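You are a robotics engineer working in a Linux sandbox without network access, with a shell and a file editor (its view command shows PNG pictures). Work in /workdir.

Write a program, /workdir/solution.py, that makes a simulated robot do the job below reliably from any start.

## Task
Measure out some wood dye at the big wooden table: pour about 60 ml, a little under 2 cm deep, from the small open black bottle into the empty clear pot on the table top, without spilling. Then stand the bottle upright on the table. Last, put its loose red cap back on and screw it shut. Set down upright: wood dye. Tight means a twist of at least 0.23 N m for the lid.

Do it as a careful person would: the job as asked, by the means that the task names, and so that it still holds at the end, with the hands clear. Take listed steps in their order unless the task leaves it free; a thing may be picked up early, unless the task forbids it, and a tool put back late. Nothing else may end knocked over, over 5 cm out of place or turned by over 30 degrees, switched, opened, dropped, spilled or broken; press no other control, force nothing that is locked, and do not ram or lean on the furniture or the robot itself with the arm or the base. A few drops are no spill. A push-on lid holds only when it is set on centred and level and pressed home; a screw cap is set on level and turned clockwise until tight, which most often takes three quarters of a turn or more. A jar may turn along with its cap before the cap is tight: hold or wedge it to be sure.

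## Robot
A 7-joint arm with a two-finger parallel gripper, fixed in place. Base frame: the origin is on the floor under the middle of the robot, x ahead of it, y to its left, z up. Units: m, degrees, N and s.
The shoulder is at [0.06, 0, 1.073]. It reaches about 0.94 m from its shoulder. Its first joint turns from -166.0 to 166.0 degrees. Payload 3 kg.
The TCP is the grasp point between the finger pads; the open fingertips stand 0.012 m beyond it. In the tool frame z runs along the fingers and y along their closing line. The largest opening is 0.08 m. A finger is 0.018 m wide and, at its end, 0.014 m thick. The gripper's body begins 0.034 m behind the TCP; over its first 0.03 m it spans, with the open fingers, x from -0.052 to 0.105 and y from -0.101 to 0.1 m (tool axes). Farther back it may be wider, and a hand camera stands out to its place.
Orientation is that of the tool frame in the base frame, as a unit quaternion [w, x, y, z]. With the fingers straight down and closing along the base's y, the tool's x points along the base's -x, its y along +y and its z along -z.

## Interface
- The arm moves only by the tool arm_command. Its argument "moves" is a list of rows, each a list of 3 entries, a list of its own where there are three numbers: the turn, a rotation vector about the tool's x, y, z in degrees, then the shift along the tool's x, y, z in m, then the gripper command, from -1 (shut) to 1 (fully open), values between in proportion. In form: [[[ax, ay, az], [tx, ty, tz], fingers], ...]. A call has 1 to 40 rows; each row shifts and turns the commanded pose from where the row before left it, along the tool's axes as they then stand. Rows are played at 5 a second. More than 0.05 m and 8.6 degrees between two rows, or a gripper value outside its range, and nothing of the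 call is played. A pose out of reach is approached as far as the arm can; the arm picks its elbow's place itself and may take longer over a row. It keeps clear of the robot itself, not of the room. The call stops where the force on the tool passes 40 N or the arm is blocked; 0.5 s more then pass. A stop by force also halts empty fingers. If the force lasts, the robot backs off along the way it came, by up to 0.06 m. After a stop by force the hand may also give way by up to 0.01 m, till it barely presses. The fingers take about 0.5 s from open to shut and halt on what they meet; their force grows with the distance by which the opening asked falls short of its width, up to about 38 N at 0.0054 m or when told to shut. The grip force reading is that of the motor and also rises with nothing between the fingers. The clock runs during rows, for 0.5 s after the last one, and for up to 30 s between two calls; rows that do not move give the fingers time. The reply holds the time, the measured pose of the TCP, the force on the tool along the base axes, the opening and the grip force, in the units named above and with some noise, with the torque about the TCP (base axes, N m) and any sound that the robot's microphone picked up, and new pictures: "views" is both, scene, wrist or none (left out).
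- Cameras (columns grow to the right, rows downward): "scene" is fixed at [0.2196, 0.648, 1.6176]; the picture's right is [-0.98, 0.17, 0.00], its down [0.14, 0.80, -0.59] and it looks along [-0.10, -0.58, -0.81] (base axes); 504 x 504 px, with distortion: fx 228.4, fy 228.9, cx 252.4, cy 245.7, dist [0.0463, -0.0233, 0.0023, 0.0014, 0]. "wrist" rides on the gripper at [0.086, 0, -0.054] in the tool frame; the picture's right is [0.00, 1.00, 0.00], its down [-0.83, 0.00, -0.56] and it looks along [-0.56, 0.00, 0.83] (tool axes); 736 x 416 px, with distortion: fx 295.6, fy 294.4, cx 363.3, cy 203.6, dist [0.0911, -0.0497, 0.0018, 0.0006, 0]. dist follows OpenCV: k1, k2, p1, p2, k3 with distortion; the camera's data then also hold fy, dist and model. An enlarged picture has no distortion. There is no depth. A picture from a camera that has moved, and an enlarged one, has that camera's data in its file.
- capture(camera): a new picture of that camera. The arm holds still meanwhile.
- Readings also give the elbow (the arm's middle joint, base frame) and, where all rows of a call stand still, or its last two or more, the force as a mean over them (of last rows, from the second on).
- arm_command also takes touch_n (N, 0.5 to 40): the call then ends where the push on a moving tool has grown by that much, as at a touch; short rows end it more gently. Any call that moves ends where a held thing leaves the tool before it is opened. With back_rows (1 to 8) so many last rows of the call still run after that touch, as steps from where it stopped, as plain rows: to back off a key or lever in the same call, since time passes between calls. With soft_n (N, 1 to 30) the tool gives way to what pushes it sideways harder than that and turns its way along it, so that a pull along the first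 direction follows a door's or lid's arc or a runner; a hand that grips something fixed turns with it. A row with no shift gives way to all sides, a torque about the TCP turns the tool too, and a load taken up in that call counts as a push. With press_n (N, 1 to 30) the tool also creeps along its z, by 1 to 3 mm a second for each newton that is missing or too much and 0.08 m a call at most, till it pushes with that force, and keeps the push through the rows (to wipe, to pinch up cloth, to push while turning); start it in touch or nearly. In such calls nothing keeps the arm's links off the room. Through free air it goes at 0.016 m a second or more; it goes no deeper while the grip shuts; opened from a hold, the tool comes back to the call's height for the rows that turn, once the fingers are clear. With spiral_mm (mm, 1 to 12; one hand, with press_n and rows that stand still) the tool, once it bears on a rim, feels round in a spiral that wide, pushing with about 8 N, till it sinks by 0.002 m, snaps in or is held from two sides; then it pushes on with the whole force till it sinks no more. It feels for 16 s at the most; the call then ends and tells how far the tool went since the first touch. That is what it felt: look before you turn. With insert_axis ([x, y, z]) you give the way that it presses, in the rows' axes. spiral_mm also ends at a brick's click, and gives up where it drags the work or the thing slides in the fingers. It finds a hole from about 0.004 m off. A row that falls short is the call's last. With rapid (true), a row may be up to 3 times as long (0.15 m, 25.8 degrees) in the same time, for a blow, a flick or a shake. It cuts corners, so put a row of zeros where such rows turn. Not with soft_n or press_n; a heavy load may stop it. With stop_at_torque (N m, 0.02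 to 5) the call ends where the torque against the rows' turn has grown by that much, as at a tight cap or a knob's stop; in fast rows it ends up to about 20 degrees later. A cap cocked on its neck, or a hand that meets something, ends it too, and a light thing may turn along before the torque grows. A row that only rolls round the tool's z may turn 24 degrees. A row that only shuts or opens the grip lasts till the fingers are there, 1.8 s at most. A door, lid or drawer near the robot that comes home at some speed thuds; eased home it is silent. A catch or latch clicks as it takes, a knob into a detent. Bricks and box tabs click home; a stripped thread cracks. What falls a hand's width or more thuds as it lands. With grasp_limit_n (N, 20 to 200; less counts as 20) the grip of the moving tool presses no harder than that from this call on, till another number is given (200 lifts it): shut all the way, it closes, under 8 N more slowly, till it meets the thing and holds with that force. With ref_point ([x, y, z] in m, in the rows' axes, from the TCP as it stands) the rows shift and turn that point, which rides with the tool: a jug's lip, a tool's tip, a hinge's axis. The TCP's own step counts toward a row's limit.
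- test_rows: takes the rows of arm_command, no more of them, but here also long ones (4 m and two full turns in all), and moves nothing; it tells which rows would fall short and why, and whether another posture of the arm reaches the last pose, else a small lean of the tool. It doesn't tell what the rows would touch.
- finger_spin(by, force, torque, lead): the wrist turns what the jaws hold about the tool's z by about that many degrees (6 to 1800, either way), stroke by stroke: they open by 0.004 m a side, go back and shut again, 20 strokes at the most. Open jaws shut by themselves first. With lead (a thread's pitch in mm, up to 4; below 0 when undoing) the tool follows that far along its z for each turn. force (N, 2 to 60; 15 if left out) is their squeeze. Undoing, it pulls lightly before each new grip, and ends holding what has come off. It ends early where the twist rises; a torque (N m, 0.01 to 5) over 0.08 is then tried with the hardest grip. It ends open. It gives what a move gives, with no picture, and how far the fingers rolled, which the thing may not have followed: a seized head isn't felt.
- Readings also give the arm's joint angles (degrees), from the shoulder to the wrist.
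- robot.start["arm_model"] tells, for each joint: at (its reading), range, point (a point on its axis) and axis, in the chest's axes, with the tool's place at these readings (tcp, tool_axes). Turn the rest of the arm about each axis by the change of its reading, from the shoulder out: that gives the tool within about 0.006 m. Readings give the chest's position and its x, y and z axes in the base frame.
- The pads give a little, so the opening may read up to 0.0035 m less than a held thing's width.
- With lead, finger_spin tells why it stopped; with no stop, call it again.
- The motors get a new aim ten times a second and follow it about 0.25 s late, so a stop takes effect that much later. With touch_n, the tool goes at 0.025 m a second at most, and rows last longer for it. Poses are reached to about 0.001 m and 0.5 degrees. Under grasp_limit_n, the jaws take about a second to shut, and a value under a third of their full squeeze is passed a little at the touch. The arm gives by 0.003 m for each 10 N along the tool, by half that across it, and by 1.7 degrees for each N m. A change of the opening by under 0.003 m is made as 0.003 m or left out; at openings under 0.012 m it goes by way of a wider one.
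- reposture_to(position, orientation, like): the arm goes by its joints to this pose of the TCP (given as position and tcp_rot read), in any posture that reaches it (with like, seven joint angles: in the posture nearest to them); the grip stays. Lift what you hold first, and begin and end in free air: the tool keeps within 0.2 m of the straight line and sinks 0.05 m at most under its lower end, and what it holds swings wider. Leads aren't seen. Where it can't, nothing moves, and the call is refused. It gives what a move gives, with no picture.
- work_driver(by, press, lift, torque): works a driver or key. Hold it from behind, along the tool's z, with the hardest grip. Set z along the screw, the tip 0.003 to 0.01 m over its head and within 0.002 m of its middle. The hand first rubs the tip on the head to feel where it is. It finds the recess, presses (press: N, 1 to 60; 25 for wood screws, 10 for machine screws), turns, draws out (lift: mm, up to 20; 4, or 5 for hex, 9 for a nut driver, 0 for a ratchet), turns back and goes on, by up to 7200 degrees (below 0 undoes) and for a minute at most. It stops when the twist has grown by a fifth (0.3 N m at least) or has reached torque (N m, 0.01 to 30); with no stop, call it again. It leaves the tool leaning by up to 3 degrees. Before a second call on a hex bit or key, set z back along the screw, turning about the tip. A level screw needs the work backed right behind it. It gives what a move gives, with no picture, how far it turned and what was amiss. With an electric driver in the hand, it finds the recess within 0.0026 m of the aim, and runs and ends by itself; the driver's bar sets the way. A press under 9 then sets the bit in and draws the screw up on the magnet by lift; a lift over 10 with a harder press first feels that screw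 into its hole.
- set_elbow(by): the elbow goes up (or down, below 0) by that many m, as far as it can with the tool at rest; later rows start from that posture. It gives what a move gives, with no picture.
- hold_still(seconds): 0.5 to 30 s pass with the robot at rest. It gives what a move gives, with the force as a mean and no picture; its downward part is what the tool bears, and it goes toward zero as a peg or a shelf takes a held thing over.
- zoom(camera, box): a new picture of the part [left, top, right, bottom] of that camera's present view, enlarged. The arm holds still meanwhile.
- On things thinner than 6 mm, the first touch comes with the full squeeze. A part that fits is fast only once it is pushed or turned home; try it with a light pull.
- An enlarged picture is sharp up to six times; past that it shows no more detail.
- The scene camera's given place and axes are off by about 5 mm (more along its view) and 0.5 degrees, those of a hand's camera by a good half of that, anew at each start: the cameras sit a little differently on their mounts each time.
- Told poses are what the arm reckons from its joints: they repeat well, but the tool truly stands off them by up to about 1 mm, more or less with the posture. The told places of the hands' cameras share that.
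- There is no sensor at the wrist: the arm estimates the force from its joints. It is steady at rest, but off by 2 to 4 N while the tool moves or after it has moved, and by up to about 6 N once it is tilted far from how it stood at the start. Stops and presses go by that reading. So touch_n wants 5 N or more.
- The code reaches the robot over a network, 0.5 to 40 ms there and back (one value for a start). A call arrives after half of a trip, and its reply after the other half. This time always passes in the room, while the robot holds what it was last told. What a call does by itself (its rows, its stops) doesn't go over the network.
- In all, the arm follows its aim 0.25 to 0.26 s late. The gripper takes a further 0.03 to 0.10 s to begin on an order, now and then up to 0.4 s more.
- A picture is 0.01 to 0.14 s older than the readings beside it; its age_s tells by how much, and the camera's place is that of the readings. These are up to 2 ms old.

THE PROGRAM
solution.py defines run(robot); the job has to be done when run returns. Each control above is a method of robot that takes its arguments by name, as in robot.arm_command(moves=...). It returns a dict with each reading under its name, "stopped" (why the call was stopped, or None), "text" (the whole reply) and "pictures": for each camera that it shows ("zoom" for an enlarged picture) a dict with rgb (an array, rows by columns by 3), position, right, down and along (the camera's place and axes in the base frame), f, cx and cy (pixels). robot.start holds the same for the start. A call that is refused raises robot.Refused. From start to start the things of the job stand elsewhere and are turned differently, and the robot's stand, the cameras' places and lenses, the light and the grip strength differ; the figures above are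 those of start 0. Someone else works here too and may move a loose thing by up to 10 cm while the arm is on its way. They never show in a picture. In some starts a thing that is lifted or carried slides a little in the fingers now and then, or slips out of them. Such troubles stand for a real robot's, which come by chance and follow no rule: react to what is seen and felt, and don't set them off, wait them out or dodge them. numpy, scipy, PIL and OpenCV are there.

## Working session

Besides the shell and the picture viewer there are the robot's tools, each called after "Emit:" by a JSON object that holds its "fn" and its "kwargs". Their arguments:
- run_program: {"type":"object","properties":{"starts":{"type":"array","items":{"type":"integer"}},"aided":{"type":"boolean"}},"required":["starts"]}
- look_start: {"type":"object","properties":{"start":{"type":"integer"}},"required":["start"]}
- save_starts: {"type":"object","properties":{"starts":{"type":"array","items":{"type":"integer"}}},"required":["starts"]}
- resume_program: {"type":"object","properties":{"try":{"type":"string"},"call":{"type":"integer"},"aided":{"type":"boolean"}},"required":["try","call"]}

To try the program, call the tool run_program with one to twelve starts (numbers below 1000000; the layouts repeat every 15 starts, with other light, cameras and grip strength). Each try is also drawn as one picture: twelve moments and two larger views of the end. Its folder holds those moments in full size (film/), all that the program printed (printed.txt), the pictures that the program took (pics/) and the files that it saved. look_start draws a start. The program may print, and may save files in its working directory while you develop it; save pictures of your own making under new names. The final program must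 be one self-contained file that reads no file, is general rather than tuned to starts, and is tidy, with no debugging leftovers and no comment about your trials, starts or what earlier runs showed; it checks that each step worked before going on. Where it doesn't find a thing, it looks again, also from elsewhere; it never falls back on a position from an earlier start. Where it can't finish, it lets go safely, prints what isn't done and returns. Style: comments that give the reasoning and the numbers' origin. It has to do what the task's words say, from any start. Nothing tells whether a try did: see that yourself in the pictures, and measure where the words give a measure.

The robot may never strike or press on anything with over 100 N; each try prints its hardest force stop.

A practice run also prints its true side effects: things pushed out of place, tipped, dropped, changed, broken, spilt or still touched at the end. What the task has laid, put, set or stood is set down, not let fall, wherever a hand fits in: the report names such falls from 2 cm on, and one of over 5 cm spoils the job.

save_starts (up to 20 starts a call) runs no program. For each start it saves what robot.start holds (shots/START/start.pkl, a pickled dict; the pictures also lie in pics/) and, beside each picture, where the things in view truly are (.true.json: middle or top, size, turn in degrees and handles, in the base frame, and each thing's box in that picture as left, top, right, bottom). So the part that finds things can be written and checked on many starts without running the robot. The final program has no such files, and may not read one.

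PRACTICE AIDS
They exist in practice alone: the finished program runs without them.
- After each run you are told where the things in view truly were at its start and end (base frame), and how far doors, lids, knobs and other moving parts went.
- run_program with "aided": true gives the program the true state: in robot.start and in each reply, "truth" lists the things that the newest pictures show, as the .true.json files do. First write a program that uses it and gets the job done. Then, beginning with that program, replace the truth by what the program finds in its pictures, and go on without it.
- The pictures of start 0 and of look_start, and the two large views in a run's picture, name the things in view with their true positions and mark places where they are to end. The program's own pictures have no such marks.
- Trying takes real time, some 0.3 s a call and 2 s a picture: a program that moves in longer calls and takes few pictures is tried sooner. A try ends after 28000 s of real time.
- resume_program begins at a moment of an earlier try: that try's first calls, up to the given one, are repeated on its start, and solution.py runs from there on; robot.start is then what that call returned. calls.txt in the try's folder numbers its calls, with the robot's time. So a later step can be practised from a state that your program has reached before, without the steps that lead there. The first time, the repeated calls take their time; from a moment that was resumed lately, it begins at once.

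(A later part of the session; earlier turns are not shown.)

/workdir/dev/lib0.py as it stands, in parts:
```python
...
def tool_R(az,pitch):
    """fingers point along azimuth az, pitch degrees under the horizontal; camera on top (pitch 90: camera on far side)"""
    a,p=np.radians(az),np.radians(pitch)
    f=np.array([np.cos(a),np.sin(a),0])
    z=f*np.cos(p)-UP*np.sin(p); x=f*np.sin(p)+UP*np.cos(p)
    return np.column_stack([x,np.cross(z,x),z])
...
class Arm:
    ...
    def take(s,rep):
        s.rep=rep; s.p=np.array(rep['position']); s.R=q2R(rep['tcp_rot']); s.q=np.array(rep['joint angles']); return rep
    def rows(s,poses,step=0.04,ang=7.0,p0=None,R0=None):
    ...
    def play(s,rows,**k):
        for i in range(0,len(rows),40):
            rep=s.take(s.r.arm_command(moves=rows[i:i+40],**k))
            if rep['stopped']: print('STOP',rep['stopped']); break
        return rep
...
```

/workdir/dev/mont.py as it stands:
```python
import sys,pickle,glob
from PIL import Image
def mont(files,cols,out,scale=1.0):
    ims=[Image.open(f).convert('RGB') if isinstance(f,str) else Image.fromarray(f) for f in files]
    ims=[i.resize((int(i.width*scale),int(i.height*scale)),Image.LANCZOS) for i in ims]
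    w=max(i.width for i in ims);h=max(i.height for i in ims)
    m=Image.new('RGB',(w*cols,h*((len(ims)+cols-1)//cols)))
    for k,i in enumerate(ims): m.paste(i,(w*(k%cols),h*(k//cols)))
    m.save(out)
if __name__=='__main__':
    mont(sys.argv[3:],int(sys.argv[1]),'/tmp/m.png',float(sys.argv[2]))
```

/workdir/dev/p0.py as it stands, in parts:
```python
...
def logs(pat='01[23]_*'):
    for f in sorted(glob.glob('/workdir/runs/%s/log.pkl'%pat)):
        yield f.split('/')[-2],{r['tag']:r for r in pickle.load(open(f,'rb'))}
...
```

```bash
cd /workdir; cat dev/a2.py; cat dev/vol.py; cat dev/kin.py
```

```text
Z=[0,0,0]
def heading(az): return np.array([np.cos(np.radians(az)),np.sin(np.radians(az)),0])
def bearing(p): return np.degrees(np.arctan2(p[1],p[0]-0.06))
class Arm2:
    def __init__(s,robot):
        s.r=robot; s.grip=1.0; s.T={}; s.take(robot.start); s.ap,s.aR=s.p,s.R; s.log=[]; s.kin=Kin(robot.start)
    def take(s,rep):
        s.rep=rep
        if 'position' in rep:
            s.p=np.array(rep['position']); s.R=q2R(rep['tcp_rot']); s.q=np.array(rep['joint angles'])
        for t in rep.get('truth',[]):
            if t['name']=='lid' and abs(t['size'][0]-0.036)>0.001: continue
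            old=s.T.get(t['name'])
            if old and 'size' in t and 'centre' in t and np.linalg.norm(np.subtract(old['centre'],t['centre']))>0.003 and s.grip>0:
                print('MOVED',t['name'],old['centre'],t['centre'],'time',rep.get('time'),'tcp',s.p)
            s.T[t['name']]=t
        if rep.get('sound'): print('SOUND',rep['sound'],rep.get('time'))
        return rep
    def rows(s,poses,step,ang):
        p,R=s.ap,s.aR; out=[]
        for p1,R1 in poses:
            rv=Rot.from_matrix(R.T@R1).as_rotvec(); d=np.asarray(p1)-p
            n=max(1,int(np.ceil(max(np.linalg.norm(d)/step,np.degrees(np.linalg.norm(rv))/ang))))
            for i in range(n):
                out.append([np.degrees(rv/n).tolist(),(R.T@d/n).tolist(),s.grip]); R=R@Rot.from_rotvec(rv/n).as_matrix()
            p=np.asarray(p1,float)
        return out
    def play(s,rows,**k):
        for i in range(0,len(rows),40):
            rep=s.take(s.r.arm_command(moves=rows[i:i+40],**k))
            if rep['stopped']:
                if 'touch_n' not in k: print('STOP',rep['stopped'],rep['time'])
                break
        return rep
    def go(s,poses,step=0.04,ang=7.0,**k):
        rep=s.play(s.rows(poses,step,ang),**k); p,R=poses[-1]
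        e=s.p-p; er=Rot.from_matrix(R.T@s.R).as_rotvec()
        if rep['stopped'] or np.linalg.norm(e)>0.004 or np.linalg.norm(er)>0.03:
            if 'touch_n' not in k: print('OFF',np.round(e*1000,1),np.round(np.degrees(er),1),s.q,rep['time'])
            s.ap,s.aR=s.p,s.R
        else: s.ap,s.aR=p+0.3*e,R@Rot.from_rotvec(0.3*er).as_matrix()
        return rep
    def posture(s,p,R,seed):
        q,err=s.kin.ik(p,R,seed)
        try: s.take(s.r.reposture_to(position=[float(x) for x in p],orientation=R2q(R),like=[float(x) for x in q]))
        except s.r.Refused as e: print('REFUSED',e); return s.go([(p,R)])
        s.ap,s.aR=s.p,s.R
        if np.abs(s.q-q).max()>15 or s.rep['stopped']: print('posture',np.round(q),s.q,s.rep['stopped'])
        return s.go([(p,R)])
    def fingers(s,g,**k):
        s.grip=g; return s.play([[Z,Z,g]],**k)
    def snap(s,tag,zooms=()):
        r=s.take(s.r.capture(camera='wrist')); pic=r['pictures']['wrist']
        rec=dict(tag=tag,pic=pic,p=s.p,R=s.R,q=s.q,truth=dict(s.T),z={})
        for name,P,half in zooms:
            u,v=project(pic,P)[0]
            if 10<u<726 and 5<v<410: rec['z'][name]=zoom_at(s.r,pic,'wrist',P,half)['pictures']['zoom']
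        s.log.append(rec); return pic
    def at(s,name): return np.array(s.T[name]['centre'])
HG=0.080
def pour_pose(P,az,th):
    R=tool_R(az,th); above=np.interp(th,[0,45,60,70,85,95],[0.17,0.085,0.056,0.04,0.025,0.02])
    lip=np.r_[P[:2],0.954+above]-heading(az)*np.interp(th,[0,60],[0.05,0.003])
    return lip-R@np.array([0.148-HG,0,0.015+0.002]),R
def run(robot):
    A=Arm2(robot)
    try: job(robot,A)
    finally: save('log',A.log)
def job(robot,A):
    b=lambda:A.at('wood dye bottle'); pot=lambda:A.at('odds pot')
    tab=A.T['main table']; U=heading(tab['yaw']); V=heading(tab['yaw']+90); O=np.array(tab['top'])
    if 'lid' not in A.T: A.T['lid']=dict(centre=list(O-0.265*U-0.303*V+[0,0,0.008]))
    cap=lambda:A.at('lid')
    def inhand(tag):
        t=A.T['wood dye bottle']; d=A.R.T@(b()-A.p)*1000; tl=float(np.degrees(np.arccos(A.R[2,0])))
        if np.abs(d-[-6,0,2]).max()>2.2 or abs(tl-t['tilt'])>1.2 or tag in('lift2',): print(tag,'in tool',np.round(d),'tilt',t['tilt'],round(tl),'q',np.round(A.q).astype(int))
    # search view
    az=25
    for k,d in enumerate([-0.03,0.03]):
        A.go([(np.array([0.06,0,1.27])+0.45*heading(az)+d*heading(az+90),tool_R(az+180,90))]); A.snap('s%d'%k)
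    M=(b()+pot())/2; M[2]=0.87; azM=bearing(M)
    def view(T,az,pitch,dist,side=0):
        R=tool_R(az,pitch); return T-R@CAMZ*dist-R@CAM+side*R[:,1],R
    def both(): return [('collar',b()+[0,0,0.058],0.03),('cap',cap(),0.03)]
    N=(b()+cap())/2; N[2]=0.87+0.05
    A.go([view(N,azM+180,90,0.36)]); A.snap('c0',both())
    A.go([view(N,azM+270,90,0.36)]); A.snap('c1',both())
    azG=bearing(b())-35
    for k,d in enumerate([-0.10,-0.05,0.05,0.10]):
        p,R=view(M+[0,0,0],azM-10,56,0.42,d)
        A.go([(p,R)]); A.snap('t%d'%k,both() if k==1 else [('pot',pot(),0.08)] if k==3 else [])
    B=b(); R=tool_R(azG,0); A.posture(np.r_[B[:2],1.2]-0.14*heading(azG),R,[bearing(B)-15,-10,30,135,-120,55,-40])
    A.go([view(N,azG,10,0.30)]); A.snap('c2',both())
    for attempt in range(3):
        B=b(); azG=bearing(B)-35; f=heading(azG); R=tool_R(azG,0); G=np.r_[B[:2],0.87+HG]-0.002*f
        A.go([(G-0.10*f+[0,0,0.04],R)]); A.snap('pre',both()[:1])
        if np.linalg.norm(b()-B)>0.003: continue
        A.go([(G-0.05*f,R)],step=0.02); A.snap('pre2')
        if np.linalg.norm(b()-B)<0.003: break
        A.go([(G-0.10*f+[0,0,0.04],R)])
    A.go([(G,R)],step=0.015); A.snap('at'); inhand('at')
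    r=A.fingers(-1); print('grip',r['finger_gap'],r['finger_force']); A.snap('shut'); inhand('shut')
    r=A.go([(G+[0,0,0.015],R)],step=0.005); A.snap('lift'); inhand('lift')
    r=A.go([(G+[0,0,0.18],R)],step=0.02); A.snap('lift2'); inhand('lift2')
    if r['finger_gap']<0.05: print('LOST'); return
    def level(tag):
        P=pot(); azP=bearing(P)-50; R=tool_R(azP,0); p=np.r_[P[:2],0.87]+R@[0.05,0.125,-0.13]
        A.go([(np.r_[p[:2],1.08],R),(p,R)],step=0.02,ang=4); robot.hold_still(seconds=1)
        A.snap(tag,[('pot',pot()-[0,0,0.005],0.06)]); inhand(tag)
        A.go([(np.r_[p[:2],1.08],R)],step=0.02)
    P=pot(); azP=bearing(P)-50; R=tool_R(azP,0); p=np.r_[P[:2],0.87]+R@[0.26,0.125,-0.13]
    A.go([(p,R)],step=0.02,ang=4)
    level('lev0')
    last=72
    for top in [82,88]:
        P=pot(); azP=bearing(P)-50
        A.go([pour_pose(P,azP,t) for t in [15,30,45,60,last-4]],step=0.02,ang=4)
        for th in range(last+2,top+1,2):
            A.go([pour_pose(P,azP,th)],step=0.01,ang=1); robot.hold_still(seconds=1.5)
            A.snap('p%d'%th,[('floor',pot()-[0,0,0.04],0.05)])
        inhand('p%d'%top)
        robot.hold_still(seconds=2); last=top
        A.go([pour_pose(P,azP,t) for t in [top-8,60,45,30,15]],step=0.02,ang=4)
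        level('lev%d'%top)
    S=O-0.40*U-0.29*V
    azG=bearing(S)-35; f=heading(azG); R=tool_R(azG,0); G=S+[0,0,HG]-0.002*f
    A.go([(A.p+[0,0,0.05],A.aR),(G+[0,0,0.18],R),(G+[0,0,0.02],R)],step=0.02,ang=4); A.snap('down'); inhand('down')
    r=A.go([(G-[0,0,0.015],R)],step=0.002,touch_n=6); print('set',A.p-G,r['contact_force'])
    A.fingers(1); A.go([(G-0.10*f,R),(G-0.10*f+[0,0,0.2],R)],step=0.03); A.snap('stood',both())
    C=cap(); azC=tab['yaw']+225
    A.grip=0.4
    A.go([(A.p+[0,0,0.07],A.aR)]); A.posture(C+[0,0,0.33],tool_R(azC,90),[bearing(C),0,0,105,0,75,(bearing(C)-azC+180+180)%360-180])
    A.go([(C+[0,0,0.2],tool_R(azC,90))]); A.snap('cap0',both())
    C=cap(); R=tool_R(azC,90)
    A.go([(C+[0,0,0.2],R),(C+[0,0,0.06],R)],step=0.03); A.snap('cap1',both()[1:])
    if np.linalg.norm(cap()-C)>0.003: print('cap moved late'); return
    A.go([(C+[0,0,0.007],R)],step=0.01); r=A.fingers(-1); print('cap grip',r['finger_gap'],r['finger_force'])
    A.go([(C+[0,0,0.21],R)],step=0.02); A.snap('cap2',both()[1:]); print('cap in tool',np.round(A.R.T@(cap()-A.p)*1000),A.T['lid'].get('tilt'))
    B=b(); a0=azC+A.q[6]+195+(bearing(B)-bearing(C))
    A.go([(np.r_[B[:2],1.09],tool_R(a,90)) for a in np.linspace(azC,a0,4)[1:]]); R=tool_R(a0,90); A.snap('neck0',both()[:1]); print('j7',A.q[6])
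    B=b()
    A.go([(np.r_[B[:2],1.045],R)],step=0.02); A.snap('neck1',both()[:1]); print('cap in tool',np.round(A.R.T@(cap()-A.p)*1000),A.T['lid'].get('tilt'),'bottle',b())
    r=A.go([(np.r_[B[:2],1.01],R)],step=0.002,touch_n=6); print('touch',A.p)
    def P(tag,rows,**k):
        r=A.play(rows,views='wrist',**k); bt,l=A.T['wood dye bottle'],A.T['lid']
        print(tag,r['position'][2],r['contact_force'][2],r['moment'][2],'rel',(l['yaw']-bt['yaw'])%360,end=' | '); return r
    P('press',[[Z,Z,-1]]*6,press_n=15)
    P('run',[[[0,0,8],Z,-1]]*28,press_n=15)
    r=P('run',[[[0,0,3],Z,-1]]*12,press_n=30)
    r=P('more',[[[0,0,2],[0,0,(36-r['contact_force'][2])*0.00055/6],-1]]*6)
    r=P('jerk',[[[0,0,20],Z,-1]])
    P('open',[[Z,Z,0.5]])
    A.play([[Z,[0,0,-0.03],0.5]]*3); A.snap('end',both()[1:])
import numpy as np
def kept(th,wall=0.001,prof=None):
    z=np.linspace(0.002,0.148,600); r=np.interp(z,[0,0.097,0.123,0.148],[0.03,0.03,0.015,0.015])-wall if prof is None else prof(z)
    t=np.radians(th); lip=0.148*np.cos(t)-r[-1]*np.sin(t)
    a=np.clip((z*np.cos(t)-lip)/np.sin(t)/r,-1,1)
    return (r*r*(np.arccos(a)-a*np.sqrt(1-a*a))).sum()*(z[1]-z[0])*1e6
if __name__=='__main__':
    for th in range(30,106,5): print(th,round(kept(th)),round(kept(th,prof=lambda z:0*z+0.029)))
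class Kin:
    def __init__(s,start):
        m=start['arm_model']; C=np.array(start['chest axes']).T; o=np.array(start['chest position'])
        s.at=np.array(m['at']); s.lim=np.array(m['range'])
        s.pt=np.array(m['point'])@C.T+o; s.ax=np.array([unit(C@a) for a in m['axis']])
        s.tcp=C@m['tcp']+o; s.R0=C@np.array(m['tool_axes']).T
        s.K=[np.array([[0,-a[2],a[1]],[a[2],0,-a[0]],[-a[1],a[0],0]]) for a in s.ax]
    def fk(s,q):
        R=np.eye(3); t=np.zeros(3); P=[];A=[]
        for i,d in enumerate(np.radians(q-s.at)):
            P.append(R@s.pt[i]+t); A.append(R@s.ax[i])
            Ri=np.eye(3)+np.sin(d)*s.K[i]+(1-np.cos(d))*s.K[i]@s.K[i]
            t=t+R@(s.pt[i]-Ri@s.pt[i]); R=R@Ri
        return R@s.tcp+t,R@s.R0,np.array(P),np.array(A)
    def ik(s,p,R,q,it=40,pull=0.3):
        q=np.array(q,float)
        mid=s.lim.mean(1); half=(s.lim[:,1]-s.lim[:,0])/2
        for k in range(it):
            p1,R1,P,A=s.fk(q)
            e=np.r_[p-p1,0.3*cv2.Rodrigues(R@R1.T)[0].ravel()]
            J=np.vstack([np.cross(A,p1-P).T,0.3*A.T])
            Ji=J.T@np.linalg.inv(J@J.T+1e-4*np.eye(6))
            g=-((q-mid)/half)**5*pull*(k<it-5)
            dq=Ji@e+(np.eye(7)-Ji@J)@g
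            dq*=min(1,0.4/max(1e-9,np.abs(dq).max()))
            q=np.clip(q+np.degrees(dq),s.lim[:,0],s.lim[:,1])
        p1,R1,P,A=s.fk(q)
        err=np.linalg.norm(p-p1)+0.3*np.linalg.norm(cv2.Rodrigues(R@R1.T)[0])
        return q,err
    def margin(s,q): return np.minimum(q-s.lim[:,0],s.lim[:,1]-q).min()
```

```bash
cd /workdir; cat dev/x0.py; echo ------; cat solution.py | tail -60; echo; cat dev/show.py; ls shots; python3 -c "
import pickle
s=pickle.load(open('shots/0/start.pkl','rb'))
for k,v in s.items():
    if k=='pictures':
        for c,p in v.items(): print(c,{a:(b if a!='rgb' else b.shape) for a,b in p.items()})
    else: print(k,str(v)[:400])
"
```

```text
Z=[0,0,0]
class X:
    def __init__(s,robot,rel0): s.r=robot; s.A=Arm(robot); s.rel0=rel0
    def rel(s,tag):
        A=s.A; r=s.r.capture(camera='wrist')
        T={t['name']:t for t in r.get('truth',[]) if t['name']!='lid' or abs(t['size'][0]-0.036)<0.001}
        b=T['wood dye bottle']; s.B=np.array(b['centre'])
        print(tag,'total',(s.rel0-(T['lid']['yaw']-b['yaw']))%360,'B',b['centre'],b['yaw'],b['tilt'],'tcp',A.rep['position'],A.rep['contact_force'],A.rep['moment'][2],'j7',A.q[6],'gap',A.rep['finger_gap'],(A.rep['stopped'] or '')[:60])
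    def M(s,rows,**k): return s.A.take(s.r.arm_command(moves=rows,**k))
    def setp(s,F,g=-1,c=0.00028):
        for i in range(5):
            r=s.A.take(s.r.hold_still(seconds=0.5)); d=F-r['contact_force'][2]
            if abs(d)<1.5: break
            s.M([[Z,[0,0,d*c/4],g]]*4)
        return r
------
        print('go err mm',np.round((s.p-p)*1000,1),'deg',np.round(np.degrees(Rot.from_matrix(R.T@s.R).as_rotvec()),2),'q',s.q,'F',rep['contact_force'],'t',rep['time'])
        return rep
    def fingers(s,g,**k):
        s.grip=g; return s.play([[[0,0,0],[0,0,0],g]],**k)
def project(pic,P):
    P=np.atleast_2d(P)-pic['position']
    z=P@pic['along']; x=P@pic['right']/z; y=P@pic['down']/z
    k=pic.get('dist')
    if k is not None:
        r2=x*x+y*y; g=1+k[0]*r2+k[1]*r2*r2+k[4]*r2**3
        x,y=x*g+2*k[2]*x*y+k[3]*(r2+2*x*x), y*g+k[2]*(r2+2*y*y)+2*k[3]*x*y
    return np.column_stack([pic['cx']+pic['f']*x,pic['cy']+pic.get('fy',pic['f'])*y])
def rays(pic,uv):
    uv=np.atleast_2d(np.asarray(uv,float))
    xd=(uv[:,0]-pic['cx'])/pic['f']; yd=(uv[:,1]-pic['cy'])/pic.get('fy',pic['f'])
    x,y=xd.copy(),yd.copy(); k=pic.get('dist')
    if k is not None:
        for _ in range(12):
            r2=x*x+y*y; g=1+k[0]*r2+k[1]*r2*r2+k[4]*r2**3
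            x,y=(xd-2*k[2]*x*y-k[3]*(r2+2*x*x))/g,(yd-k[2]*(r2+2*y*y)-2*k[3]*x*y)/g
    return np.outer(x,pic['right'])+np.outer(y,pic['down'])+pic['along']
def on_plane(pic,uv,z):
    d=rays(pic,uv); return pic['position']+d*((z-pic['position'][2])/d[:,2])[:,None]
def save(name,obj): pickle.dump(obj,open(name+'.pkl','wb'))
def zoom_at(robot,pic,cam,P,half):
    u,v=project(pic,P)[0]; d=(np.asarray(P)-pic['position'])@pic['along']; h=half*pic['f']/d
    H,W=pic['rgb'].shape[:2]
    box=[int(max(0,u-h)),int(max(0,v-h)),int(min(W,u+h)),int(min(H,v+h))]
    return robot.zoom(camera=cam,box=box)
def truth(rep,name):
    for t in rep.get('truth',[]):
        if t['name']==name: return t
Z=[0,0,0]
class X:
    def __init__(s,robot,rel0): s.r=robot; s.A=Arm(robot); s.rel0=rel0
    def rel(s,tag):
        A=s.A; r=s.r.capture(camera='wrist')
        T={t['name']:t for t in r.get('truth',[]) if t['name']!='lid' or abs(t['size'][0]-0.036)<0.001}
        b=T['wood dye bottle']; s.B=np.array(b['centre'])
        print(tag,'total',(s.rel0-(T['lid']['yaw']-b['yaw']))%360,'B',b['centre'],b['yaw'],b['tilt'],'tcp',A.rep['position'],A.rep['contact_force'],A.rep['moment'][2],'j7',A.q[6],'gap',A.rep['finger_gap'],(A.rep['stopped'] or '')[:60])
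    def M(s,rows,**k): return s.A.take(s.r.arm_command(moves=rows,**k))
    def setp(s,F,g=-1,c=0.00028):
        for i in range(5):
            r=s.A.take(s.r.hold_still(seconds=0.5)); d=F-r['contact_force'][2]
            if abs(d)<1.5: break
            s.M([[Z,[0,0,d*c/4],g]]*4)
        return r
def run(robot):
    x=X(robot,282); M=x.M; A=x.A; g=-0.7
    M([[[0,0,4],Z,-1]]*5); x.rel('seated'); x.setp(1); M([[Z,Z,0.3]]); A.grip=0.3
    def again():
        M([[Z,[0,0,-0.01],A.grip]]*2); x.rel('  lifted');  A.grip=g
        d=A.q[6]+150; n=int(abs(d)/20)+1; M([[[0,0,-d/n],Z,g]]*n)
        az=np.degrees(np.arctan2(A.R[1,0],A.R[0,0]))
        A.play(A.rows([(np.r_[x.B[:2],1.040],tool_R(az,90))]))
        M([[Z,[0,0,0.001],g]]*25,touch_n=6)
    for dz in [0.0005,0.001,0.0015,0.002,0.003]:
        again(); x.setp(20,g)
        r=M([[[0,0,6],[0,0,dz],g]]*int(0.012/dz)); print(r['stopped']); x.rel('ramp %s'%dz)
    M([[Z,[0,0,-0.02],g]]*2); x.rel('end')

import sys,pickle
sys.path.insert(0,'/workdir/dev')
from mont import mont
run=sys.argv[1]; cols=int(sys.argv[2]); sc=float(sys.argv[3])
L=pickle.load(open('/workdir/runs/%s/log.pkl'%run,'rb')); D={r['tag']:r for r in L}
ims=[]
for a in sys.argv[4:]:
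    t,_,z=a.partition(':'); r=D[t]; ims.append((r['z'][z] if z else r['pic'])['rgb'])
mont(ims,cols,'/tmp/m.png',sc)
0
1
10
11
12
13
14
2
3
4
5
6
7
8
9
stopped None
text time: 0.0
position: [0.3977, 0.1027, 1.2708]
tcp_rot: [0.001, 0.0, 1.0, 0.0]
contact_force: [0.0, 0.0, 0.0]
moment: [0.0, 0.0, 0.0]
finger_gap: 0.08
finger_force: 0.0
joint angles: [9.4, -35.5, 5.0, 122.8, 2.9, 92.5, 13.6]
elbow: [-0.0559, -0.0121, 1.3781]
chest position: [0.0, 0.0001, 1.073]
chest axes: [[1.0, 0.0002, 0.0], [-0.0002, 1.0, 0.0], [0.0, 0.0, 1.0]]
time 0.0
position [0.3977, 0.1027, 1.2708]
tcp_rot [0.001, 0.0, 1.0, 0.0]
contact_force [0.0, 0.0, 0.0]
moment [0.0, 0.0, 0.0]
finger_gap 0.08
finger_force 0.0
joint angles [9.4, -35.5, 5.0, 122.8, 2.9, 92.5, 13.6]
elbow [-0.0559, -0.0121, 1.3781]
chest position [0.0, 0.0001, 1.073]
chest axes [[1.0, 0.0002, 0.0], [-0.0002, 1.0, 0.0], [0.0, 0.0, 1.0]]
scene {'position': array([0.2196, 0.648 , 1.6176]), 'right': array([-0.985 ,  0.1725,  0.    ]), 'down': array([ 0.1398,  0.7982, -0.5859]), 'along': array([-0.1011, -0.5772, -0.8104]), 'f': 228.4, 'cx': 252.4, 'cy': 245.7, 'fy': 228.9, 'dist': array([ 0.0463, -0.0233,  0.0023,  0.0014,  0.    ]), 'model': 'radial', 'age_s': 0.07, 'rgb': (504, 504, 3)}
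wrist {'position': array([0.3122, 0.1019, 1.3242]), 'right': array([-1.7e-03,  1.0e+00,  8.0e-04]), 'down': array([0.8262, 0.0009, 0.5633]), 'along': array([ 0.5633,  0.0015, -0.8262]), 'f': 295.6, 'cx': 363.3, 'cy': 203.6, 'fy': 294.4, 'dist': array([ 0.0911, -0.0497,  0.0018,  0.0006,  0.    ]), 'model': 'radial', 'age_s': 0.026, 'rgb': (416, 736, 3)}
arm_model {'at': [9.41, -35.51, 5.05, 122.81, 2.93, 92.53, 13.63], 'range': [[-164.0, 164.0], [-99.0, 99.0], [-164.0, 164.0], [6.0, 174.0], [-164.0, 164.0], [-33.0, 179.0], [-209.0, 119.0]], 'point': [[0.06, 0.0, 0.0], [0.06, 0.0, 0.0], [-0.1211, -0.03, 0.2572], [-0.0563, -0.0119, 0.305], [0.3119, 0.0819, 0.4047], [0.3119, 0.0819, 0.4047], [0.3975, 0.1027, 0.2977]], 'axis': [[0.0, 0.0, 1.0], [-0.1635, 0.986
```

View /workdir/start0/pics/000_wrist.png

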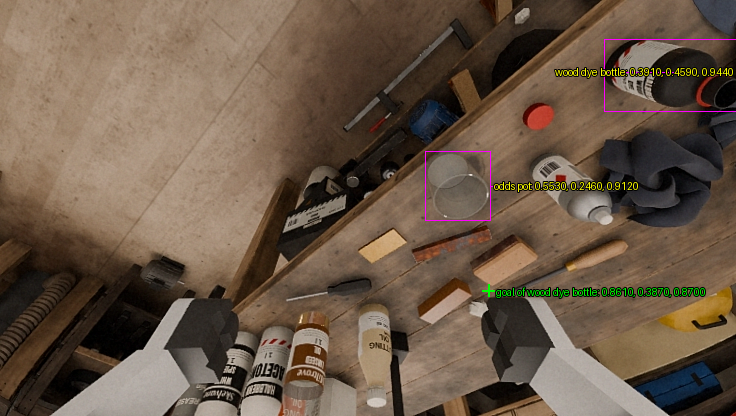

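```bash
cd /workdir; cat > /tmp/c.py <<'E'
import sys; sys.path.insert(0,'/workdir/dev')
from p0 import *
n,D=next(logs('013_start2'))
print(list(D))
for t in ['c0','t1','pre','neck1']:
    r=D[t]; print(t,r['p'],{k:v for k,v in r['pic'].items() if k!='rgb'})
    for k,z in r['z'].items(): print('   ',k,{a:(b if a!='rgb' else b.shape) for a,b in z.items()})
np.set_printoptions(precision=4)
for t in ['c0','t1','pre','neck1','p80','lev0']:
    r=D[t]; pic=r['pic']; print(t,repr(r['p']),repr(np.array(pic['position'])),(pic['position']-r['p'])@r['R'],np.array(pic['along'])@r['R'],np.array(pic['right'])@r['R'])
E
python3 /tmp/c.py; sed -n 1,12p runs/013_start2/calls.txt | cut -c1-200; ls runs/013_start2 | head -20; grep -l pot_votes dev/e*.py; grep -l stereo_points dev/e*.py;  grep -l ring_height dev/e*.py
```

```text
['s0', 's1', 'c0', 'c1', 't0', 't1', 't2', 't3', 'c2', 'pre', 'pre2', 'at', 'shut', 'lift', 'lift2', 'lev0', 'p74', 'p76', 'p78', 'p80', 'p82', 'lev82', 'p84', 'p86', 'p88', 'lev88', 'down', 'stood', 'cap0', 'cap1', 'cap2', 'neck0', 'neck1', 'end']
c0 [0.43 0.41 1.16] {'position': array([0.37, 0.36, 1.22]), 'right': array([-0.62,  0.79, -0.  ]), 'down': array([0.65, 0.51, 0.56]), 'along': array([ 0.44,  0.35, -0.83]), 'f': 295.6, 'cx': 363.3, 'cy': 203.6, 'fy': 294.4, 'dist': array([ 0.09, -0.05,  0.  ,  0.  ,  0.  ]), 'model': 'radial', 'age_s': 0.038}
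    collar {'position': array([0.37, 0.36, 1.22]), 'right': array([-0.62,  0.79, -0.  ]), 'down': array([0.65, 0.51, 0.56]), 'along': array([ 0.44,  0.35, -0.83]), 'f': 2136.6, 'cx': 47.4, 'cy': -276.3, 'age_s': 0.035, 'rgb': (416, 736, 3)}
    cap {'position': array([0.37, 0.36, 1.22]), 'right': array([-0.62,  0.79, -0.  ]), 'down': array([0.65, 0.51, 0.56]), 'along': array([ 0.44,  0.35, -0.83]), 'f': 2613.3, 'cx': 692.3, 'cy': 536.4, 'age_s': 0.055, 'rgb': (416, 736, 3)}
t1 [0.54 0.45 1.2 ] {'position': array([0.57, 0.47, 1.29]), 'right': array([ 0.47, -0.88, -0.  ]), 'down': array([-0.88, -0.47,  0.  ]), 'along': array([-0.,  0., -1.]), 'f': 295.6, 'cx': 363.3, 'cy': 203.6, 'fy': 294.4, 'dist': array([ 0.09, -0.05,  0.  ,  0.  ,  0.  ]), 'model': 'radial', 'age_s': 0.044}
    collar {'position': array([0.58, 0.47, 1.29]), 'right': array([ 0.47, -0.88, -0.  ]), 'down': array([-0.88, -0.47,  0.  ]), 'along': array([-0.,  0., -1.]), 'f': 2020.2, 'cx': 1002.0, 'cy': 93.0, 'age_s': 0.04, 'rgb': (416, 736, 3)}
    cap {'position': array([0.58, 0.47, 1.29]), 'right': array([ 0.47, -0.88, -0.  ]), 'down': array([-0.88, -0.47,  0.  ]), 'along': array([-0.,  0., -1.]), 'f': 2799.5, 'cx': 299.9, 'cy': -164.9, 'age_s': 0.027, 'rgb': (416, 736, 3)}
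pre [0.42 0.51 0.99] {'position': array([0.37, 0.5 , 1.07]), 'right': array([ 0.26, -0.97, -0.  ]), 'down': array([-0.55, -0.14, -0.82]), 'along': array([ 0.8 ,  0.21, -0.56]), 'f': 295.6, 'cx': 363.3, 'cy': 203.6, 'fy': 294.4, 'dist': array([ 0.09, -0.05,  0.  ,  0.  ,  0.  ]), 'model': 'radial', 'age_s': 0.026}
    collar {'position': array([0.37, 0.5 , 1.07]), 'right': array([ 0.26, -0.97, -0.  ]), 'down': array([-0.55, -0.14, -0.82]), 'along': array([ 0.8 ,  0.21, -0.57]), 'f': 1175.5, 'cx': 363.3, 'cy': 398.3, 'age_s': 0.022, 'rgb': (416, 736, 3)}
neck1 [0.44 0.54 1.05] {'position': array([0.47, 0.62, 1.1 ]), 'right': array([ 0.94, -0.35,  0.  ]), 'down': array([-0.29, -0.78,  0.56]), 'along': array([-0.2 , -0.52, -0.83]), 'f': 295.6, 'cx': 363.3, 'cy': 203.6, 'fy': 294.4, 'dist': array([ 0.09, -0.05,  0.  ,  0.  ,  0.  ]), 'model': 'radial', 'age_s': 0.047}
    collar {'position': array([0.47, 0.62, 1.1 ]), 'right': array([ 0.94, -0.35,  0.  ]), 'down': array([-0.29, -0.78,  0.56]), 'along': array([-0.2 , -0.52, -0.83]), 'f': 902.9, 'cx': 370.5, 'cy': 87.7, 'age_s': 0.034, 'rgb': (416, 736, 3)}
c0 array([0.4323, 0.413 , 1.1627]) array([0.3655, 0.3606, 1.2163]) [ 0.0851  0.0001 -0.0532] [-0.5635 -0.0002  0.8261] [0.0002 1.     0.0003]
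t1 array([0.5379, 0.4461, 1.1974]) array([0.5749, 0.466 , 1.2896]) [ 0.0866 -0.0005 -0.0526] [-0.5637  0.0021  0.826 ] [-0.0001  1.     -0.0025]
pre array([0.4181, 0.5119, 0.9895]) array([0.3671, 0.4991, 1.0748]) [ 0.0852 -0.0007 -0.0527] [-0.5638 -0.0011  0.8259] [-0.0009  1.      0.0008]
neck1 array([0.4437, 0.5362, 1.0456]) array([0.475 , 0.6175, 1.0994]) [ 0.0874  0.0005 -0.0534] [-0.5626  0.0002  0.8267] [ 0.0003  1.     -0.0002]
p80 array([0.6083, 0.3314, 0.9884]) array([0.6782, 0.3018, 1.0559]) [ 0.0862 -0.0013 -0.0537] [-0.5619  0.0007  0.8272] [ 0.0012  0.9999 -0.0001]
lev0 array([0.5053, 0.241 , 0.9207]) array([0.4561, 0.2636, 1.0055]) [ 0.0849 -0.0008 -0.0539] [-0.5619  0.001   0.8272] [0.0022 1.     0.0003]
1 3.3 s arm_command
2 3.3 s capture
3 4.2 s arm_command
4 4.3 s capture
5 6.3 s arm_command
6 6.3 s capture
7 6.3 s zoom
8 6.4 s zoom
9 9.5 s arm_command
10 9.5 s capture
11 9.5 s zoom
12 9.6 s zoom
calls.txt
film
film.png
log.pkl
pics
printed.txt
solution.py
```

```bash
cd /workdir; cat > /tmp/x.py <<'E'
def run(robot):
    np.set_printoptions(suppress=True,precision=4,linewidth=170)
    A=Arm(robot)
    def show(tag,r):
        if 'position' in r: A.take(r)
        out=[tag,'has pos' if 'position' in r else 'no pos',A.p]
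        for k,pic in r.get('pictures',{}).items(): out+=[(pic['position']-A.p)@A.R,np.array(pic['right'])@A.R]
        print(*out)
    show('start',dict(pictures={'wrist':robot.start['pictures']['wrist']}))
    for p,R in [([0.45,0.3,1.25],tool_R(210,90)),([0.5,0.2,1.2],tool_R(120,90)),([0.5,0.2,1.22],tool_R(120,90))]:
        r=A.play(A.rows([(np.array(p),R)]),views='wrist'); show('move',r)
        r=robot.capture(camera='wrist'); show('cap',r)
        r=robot.zoom(camera='wrist',box=[300,150,420,270]); show('zoom',r)
        show('hold',robot.hold_still(seconds=0.5)); r=robot.zoom(camera='wrist',box=[300,150,420,270]); show('zoom',r)
        show('hold',robot.hold_still(seconds=2)); r=robot.zoom(camera='wrist',box=[300,150,420,270]); show('zoom',r)
    print(r['text'], {k:v for k,v in r['pictures']['zoom'].items() if k!='rgb'})
    r=robot.zoom(camera='wrist',box=[300.5,150.2,340,190]); print({k:v for k,v in r['pictures']['zoom'].items() if k!='rgb'})
    r=robot.zoom(camera='wrist',box=[0,0,60,60]); print({k:v for k,v in r['pictures']['zoom'].items() if k!='rgb'})
    try: r=robot.zoom(camera='wrist',box=[-20,-20,60,60]); print({k:v for k,v in r['pictures']['zoom'].items() if k!='rgb'})
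    except robot.Refused as e: print(e)
    try: r=robot.zoom(camera='wrist',box=[100,100,104,104]); print({k:v for k,v in r['pictures']['zoom'].items() if k!='rgb'})
    except robot.Refused as e: print(e)
    print(robot.test_rows(moves=[[[0,0,0],[0.9,0,0],1]]))
    print(robot.test_rows(moves=[[[0,0,0],[0.05,0,0],1]]))
E
cat dev/lib0.py /tmp/x.py > solution.py
```

```text
(no output)
```

Emit:
{"fn": "run_program", "kwargs": {"starts": [0], "aided": true}}

```text
start 0: the program ran to its end; ended at 16 s after 27 calls; force stops 0; side effects: none; picture: runs/022_start0/film.png
truly, at the start (base frame, m): wood dye bottle middle [0.391, 0.459, 0.944], turned 32.0 degrees; odds pot middle [0.553, 0.246, 0.912], turned 152.0 degrees; main table top [0.861, 0.387, 0.87], turned -45.0 degrees
truly, at the end (base frame, m): wood dye bottle middle [0.391, 0.459, 0.944], turned 32.0 degrees; odds pot middle [0.553, 0.246, 0.912], turned 152.0 degrees; main table top [0.861, 0.387, 0.87], turned -45.0 degrees; release spray can middle [0.544, 0.403, 0.945], turned -165.0 degrees; lid middle [0.46, 0.361, 0.878], turned -135.0 degrees; rusty steel bar middle [0.714, 0.276, 0.876], turned -65.0 degrees; brass plate middle [0.721, 0.142, 0.873], turned -50.0 degrees
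4064, -0.7179,  0.5652]), 'along': array([ 0.284 , -0.4887, -0.8249]), 'f': 4108.9, 'cx': 3840.5, 'cy': 1554.5, 'age_s': 0.024}
{'stopped': None, 'text': 'would fall short: row 1 (row 1: joint 7 at its end (1 is at the shoulder); short by 0.338 m and 0.0 degrees; no clear posture reaches the last pose from here)', 'would fall short': 'row 1 (row 1: joint 7 at its end (1 is at the shoulder); short by 0.338 m and 0.0 degrees; no clear posture reaches the last pose from here)', 'truth': [{'name': 'wood dye bottle', 'centre': [0.391, 0.459, 0.944], 'size': [0.06, 0.06, 0.148], 'yaw': 32.0, 'tilt': 0, 'foot_top_z': [0.87, 1.018]}, {'name': 'odds pot', 'centre': [0.553, 0.246, 0.912], 'size': [0.08, 0.076, 0.084], 'yaw': 152.0, 'tilt': 0, 'foot_top_z': [0.87, 0.954]}, {'name': 'main table', 'top': [0.861, 0.387, 0.87], 'size': [1.38, 0.68], 'yaw': -45.0}, {'name': 'release spray can', 'centre': [0.544, 0.403, 0.945], 'size': [0.048, 0.048, 0.15], 'yaw': -165.0, 'tilt': 0, 'foot_top_z': [0.87, 1.02]}, {'name': 'lid', 'centre': [0.46, 0.361, 0.878], 'size': [0.036, 0.036, 0.016], 'yaw': -135.0, 'tilt': 0, 'foot_top_z': [0.87, 0.886]}, {'name': 'rusty steel bar', 'centre': [0.714, 0.276, 0.876], 'size': [0.15, 0.028, 0.012], 'yaw': -65.0, 'tilt': 0, 'foot_top_z': [0.87, 0.882]}, {'name': 'brass plate', 'centre': [0.721, 0.142, 0.873], 'size': [0.09, 0.045, 0.006], 'yaw': -50.0, 'tilt': 0, 'foot_top_z': [0.87, 0.876]}], 'pictures': {}}
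{'stopped': None, 'text': 'every row is in reach', 'every row is in reach': '', 'truth': [{'name': 'wood dye bottle', 'centre': [0.391, 0.459, 0.944], 'size': [0.06, 0.06, 0.148], 'yaw': 32.0, 'tilt': 0, 'foot_top_z': [0.87, 1.018]}, {'name': 'odds pot', 'centre': [0.553, 0.246, 0.912], 'size': [0.08, 0.076, 0.084], 'yaw': 152.0, 'tilt': 0, 'foot_top_z': [0.87, 0.954]}, {'name': 'main table', 'top': [0.861, 0.387, 0.87], 'size': [1.38, 0.68], 'yaw': -45.0}, {'name': 'release spray can', 'centre': [0.544, 0.403, 0.945], 'size': [0.048, 0.048, 0.15], 'yaw': -165.0, 'tilt': 0, 'foot_top_z': [0.87, 1.02]}, {'name': 'lid', 'centre': [0.46, 0.361, 0.878], 'size': [0.036, 0.036, 0.016], 'yaw': -135.0, 'tilt': 0, 'foot_top_z': [0.87, 0.886]}, {'name': 'rusty steel bar', 'centre': [0.714, 0.276, 0.876], 'size': [0.15, 0.028, 0.012], 'yaw': -65.0, 'tilt': 0, 'foot_top_z': [0.87, 0.882]}, {'name': 'brass plate', 'centre': [0.721, 0.142, 0.873], 'size': [0.09, 0.045, 0.006], 'yaw': -50.0, 'tilt': 0, 'foot_top_z': [0.87, 0.876]}], 'pictures': {}}
```

```bash
cd /workdir; cut -c1-330 runs/022_start0/printed.txt | head -34; ls runs/022_start0/pics | head -4; cat runs/022_start0/pics/$(ls runs/022_start0/pics | grep json | head -1)
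```

```text
start no pos [0.3977 0.1027 1.2708] [ 0.0854 -0.0008 -0.0536] [ 0.0017  1.     -0.0008]
move has pos [0.4498 0.3005 1.2497] [ 0.0859 -0.0008 -0.0534] [0.001  1.     0.0002]
cap no pos [0.4498 0.3005 1.2497] [ 0.0859 -0.0006 -0.0533] [ 0.0009  0.9999 -0.0001]
zoom no pos [0.4498 0.3005 1.2497] [ 0.0859 -0.0006 -0.0533] [ 0.0009  0.9999 -0.0001]
hold has pos [0.4497 0.3    1.2495]
zoom no pos [0.4497 0.3    1.2495] [ 0.0858 -0.0008 -0.0535] [ 0.0004  0.9999 -0.0006]
hold has pos [0.4497 0.3    1.2495]
zoom no pos [0.4497 0.3    1.2495] [ 0.0858 -0.0008 -0.0535] [ 0.0005  1.     -0.0005]
move has pos [0.5008 0.1999 1.2005] [ 0.0852  0.0002 -0.0533] [ 0.0008  1.     -0.0004]
cap no pos [0.5008 0.1999 1.2005] [ 0.0852  0.0001 -0.0534] [ 0.0011  1.     -0.0006]
zoom no pos [0.5008 0.1999 1.2005] [ 0.0852  0.0001 -0.0534] [ 0.0014  1.     -0.0006]
hold has pos [0.5008 0.2    1.2007]
zoom no pos [0.5008 0.2    1.2007] [ 0.0852  0.0001 -0.0535] [-0.0003  1.0001  0.0008]
hold has pos [0.5008 0.2    1.2006]
zoom no pos [0.5008 0.2    1.2006] [ 0.0851  0.0002 -0.0536] [-0.0003  1.0001  0.0008]
move has pos [0.4997 0.1999 1.22  ] [ 0.0853  0.0004 -0.0534] [ 0.0016  1.     -0.0004]
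cap no pos [0.4997 0.1999 1.22  ] [ 0.0853  0.0003 -0.0534] [ 0.0017  1.     -0.0004]
zoom no pos [0.4997 0.1999 1.22  ] [ 0.0853  0.0003 -0.0534] [ 0.0017  1.     -0.0004]
hold has pos [0.4997 0.2    1.2199]
zoom no pos [0.4997 0.2    1.2199] [ 0.0853  0.0005 -0.0534] [-0.0005  1.     -0.0005]
hold has pos [0.4997 0.2    1.2199]
zoom no pos [0.4997 0.2    1.2199] [ 0.0853  0.0005 -0.0535] [-0.0005  1.     -0.0005]
3.47 times; it has an f, cx and cy of its own {'position': array([0.4575, 0.2744, 1.273 ]), 'right': array([0.8685, 0.4957, 0.0052]), 'down': array([ 0.4064, -0.7179,  0.5652]), 'along': array([ 0.284 , -0.4887, -0.8249]), 'f': 1024.9, 'cx': 379.4, 'cy': 186.1, 'age_s': 0.054}
{'position': array([0.4575, 0.2744, 1.273 ]), 'right': array([0.8685, 0.4957, 0.0052]), 'down': array([ 0.4064, -0.7179,  0.5652]), 'along': array([ 0.284 , -0.4887, -0.8249]), 'f': 3084.0, 'cx': 815.6, 'cy': 558.1, 'age_s': 0.04}
{'position': array([0.4575, 0.2744, 1.273 ]), 'right': array([0.8685, 0.4957, 0.0052]), 'down': array([ 0.4064, -0.7179,  0.5652]), 'along': array([ 0.284 , -0.4887, -0.8249]), 'f': 1656.8, 'cx': 2252.1, 'cy': 1200.4, 'age_s': 0.027}
-20 is not a number from 0 to 736
{'position': array([0.4575, 0.2744, 1.273 ]), 'right': array([0.8685, 0.4957, 0.0052]), 'down': array([ 0.4064, -0.7179,  0.5652]), 'along': array([ 0.284 , -0.4887, -0.8249]), 'f': 4108.9, 'cx': 3840.5, 'cy': 1554.5, 'age_s': 0.024}
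{'stopped': None, 'text': 'would fall short: row 1 (row 1: joint 7 at its end (1 is at the shoulder); short by 0.338 m and 0.0 degrees; no clear posture reaches the last pose from here)', 'would fall short': 'row 1 (row 1: joint 7 at its end (1 is at the shoulder); short by 0.338 m and 0.0 degrees; no clear posture reaches the l
{'stopped': None, 'text': 'every row is in reach', 'every row is in reach': '', 'truth': [{'name': 'wood dye bottle', 'centre': [0.391, 0.459, 0.944], 'size': [0.06, 0.06, 0.148], 'yaw': 32.0, 'tilt': 0, 'foot_top_z': [0.87, 1.018]}, {'name': 'odds pot', 'centre': [0.553, 0.246, 0.912], 'size': [0.08, 0.076, 0.084], 'yaw': 152.0
000_scene.json
000_scene.png
000_wrist.json
000_wrist.png
{"position": [0.2196, 0.648, 1.6176], "right": [-0.985, 0.1725, 0.0], "down": [0.1398, 0.7982, -0.5859], "along": [-0.1011, -0.5772, -0.8104], "f": 228.4, "cx": 252.4, "cy": 245.7, "fy": 228.9, "dist": [0.0463, -0.0233, 0.0023, 0.0014, 0], "model": "radial", "age_s": 0.07}
```

```bash
cd /workdir; for f in runs/022_start0/pics/*.json; do echo -n "$(basename $f) "; python3 -c "
import json,sys
d=json.load(open('$f')); print(d.get('position'),d.get('right'),d.get('along')) if isinstance(d,dict) and 'position' in d else print()"; done | grep -v true | head -18
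cat > /tmp/c.py <<'E'
import sys; sys.path.insert(0,'/workdir/dev')
from p0 import *
np.set_printoptions(precision=1)
for n,D in logs('013_start[25]'):
    print(n)
    for t,r in D.items():
        pic=r['z'][list(r['z'])[-1]] if r['z'] else r['pic']
        d=(pic['position']-r['p'])-r['R']@[0.0855,0,-0.0535]
        print(t,d*1000,end='; ')
E
python3 /tmp/c.py
```

```text
000_scene.json [0.2196, 0.648, 1.6176] [-0.985, 0.1725, 0.0] [-0.1011, -0.5772, -0.8104]
000_wrist.json [0.3122, 0.1019, 1.3242] [-0.0017, 1.0, 0.0008] [0.5633, 0.0015, -0.8262]
001_wrist.json [0.3761, 0.2567, 1.3034] [-0.5028, 0.8644, 0.0008] [0.4835, 0.282, -0.8286]
002_wrist.json [0.376, 0.2569, 1.3033] [-0.5027, 0.8644, 0.0011] [0.4837, 0.2823, -0.8284]
003_zoom.json [0.376, 0.2569, 1.3033] [-0.5027, 0.8644, 0.0011] [0.4837, 0.2823, -0.8284]
005_zoom.json [0.376, 0.2563, 1.3031] [-0.5006, 0.8656, 0.003] [0.4846, 0.2832, -0.8276]
008_zoom.json [0.376, 0.2563, 1.3031] [-0.5007, 0.8656, 0.003] [0.4845, 0.2831, -0.8276]
009_wrist.json [0.4586, 0.2737, 1.2541] [0.8656, 0.5007, -0.0016] [0.2793, -0.4855, -0.8284]
010_wrist.json [0.4585, 0.2736, 1.2542] [0.8655, 0.5009, -0.0014] [0.2796, -0.4854, -0.8283]
011_zoom.json [0.4585, 0.2736, 1.2542] [0.8653, 0.5012, -0.0014] [0.2798, -0.4854, -0.8283]
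013_zoom.json [0.4581, 0.2736, 1.2543] [0.864, 0.5036, -0.0018] [0.2812, -0.4852, -0.828]
016_zoom.json [0.4582, 0.2736, 1.2543] [0.864, 0.5036, -0.0018] [0.2812, -0.4852, -0.828]
017_wrist.json [0.4576, 0.2743, 1.273] [0.8688, 0.4951, 0.0051] [0.2836, -0.4891, -0.8248]
018_wrist.json [0.4575, 0.2743, 1.273] [0.8688, 0.4952, 0.0051] [0.2836, -0.4891, -0.8248]
019_zoom.json [0.4575, 0.2743, 1.273] [0.8688, 0.4952, 0.0051] [0.2837, -0.4891, -0.8248]
021_zoom.json [0.4575, 0.2744, 1.2729] [0.8685, 0.4957, 0.0052] [0.2839, -0.4888, -0.8249]
023_zoom.json [0.4575, 0.2744, 1.273] [0.8685, 0.4957, 0.0052] [0.284, -0.4887, -0.8249]
024_zoom.json [0.4575, 0.2744, 1.273] [0.8685, 0.4957, 0.0052] [0.284, -0.4887, -0.8249]
013_start2
s0 [ 0.3  1.  -0.4]; s1 [ 0.3  0.6 -0.1]; c0 [-0.1  0.5 -0.2]; c1 [1.2 0.2 0.3]; t0 [1.1 1.2 0.3]; t1 [ 1.4  0.9 -0.5]; t2 [1.  1.3 0.2]; t3 [1.2 1.1 0.4]; c2 [ 0.7  0.8 -0.3]; pre [ 0.7  0.7 -0.4]; pre2 [0.2 0.8 0.4]; at [0.5 1.2 0.1]; shut [0.6 1.2 0. ]; lift [0.4 0.7 0. ]; lift2 [0.3 0.8 0.1]; lev0 [-0.   0.9 -0.6]; p74 [1.3 0.9 0.1]; p76 [1.2 1.  0.1]; p78 [ 1.4  0.6 -0.1]; p80 [1.2 0.9 0.3]; p82 [1.2 0.9 0.2]; lev82 [0.1 1.1 0.2]; p84 [1.  1.1 0.5]; p86 [ 1.6  0.9 -0.5]; p88 [1.4 0.6 0.1]; lev88 [0.3 1.2 0.2]; down [ 0.2  0.9 -0.3]; stood [0.3 0.4 0.6]; cap0 [ 0.5  1.5 -0.4]; cap1 [ 0.4  1.1 -0.3]; cap2 [ 0.1  1.  -0.1]; neck0 [ 1.2  1.7 -0.2]; neck1 [ 1.1  1.6 -0.1]; end [ 0.1  1.6 -0. ]; 013_start5
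s0 [-0.5  0.6  0. ]; s1 [-0.9  0.9 -0.1]; c0 [-0.7  1.2 -0.7]; c1 [ 0.4  0.8 -0. ]; t0 [-0.   1.5  0.1]; t1 [0.1 1.4 0.2]; t2 [0.1 1.1 0.4]; t3 [0.1 1.6 0.3]; c2 [-0.5  0.8 -0.3]; pre [-0.5  1.1 -0.2]; pre2 [-0.6  1.2 -0.1]; at [-0.5  0.9 -0. ]; shut [-0.4  0.8 -0. ]; lift [-0.6  1.  -0.1]; lift2 [-0.7  0.8 -0. ]; lev0 [-0.7  1.6 -0.2]; p74 [0.2 1.2 0.7]; p76 [ 0.3  0.9 -0.1]; p78 [ 0.4  0.8 -0. ]; p80 [0.5 1.1 0.5]; p82 [0.7 1.  0. ]; lev82 [-0.6  1.4 -0. ]; p84 [0.6 0.8 0.4]; p86 [0.9 0.9 0.1]; p88 [0.5 1.2 0.5]; lev88 [-0.6  1.8 -0.3]; down [-0.7  0.9 -0.1]; stood [-0.7  0.4 -0. ]; cap0 [-0.6  1.4  0. ]; cap1 [-0.8  1.6  0.1]; cap2 [-0.7  1.1 -0.4]; neck0 [0.1 1.9 0.1]; neck1 [0.4 1.8 0.1]; end [-0.7  1.5 -0.2]; 
```

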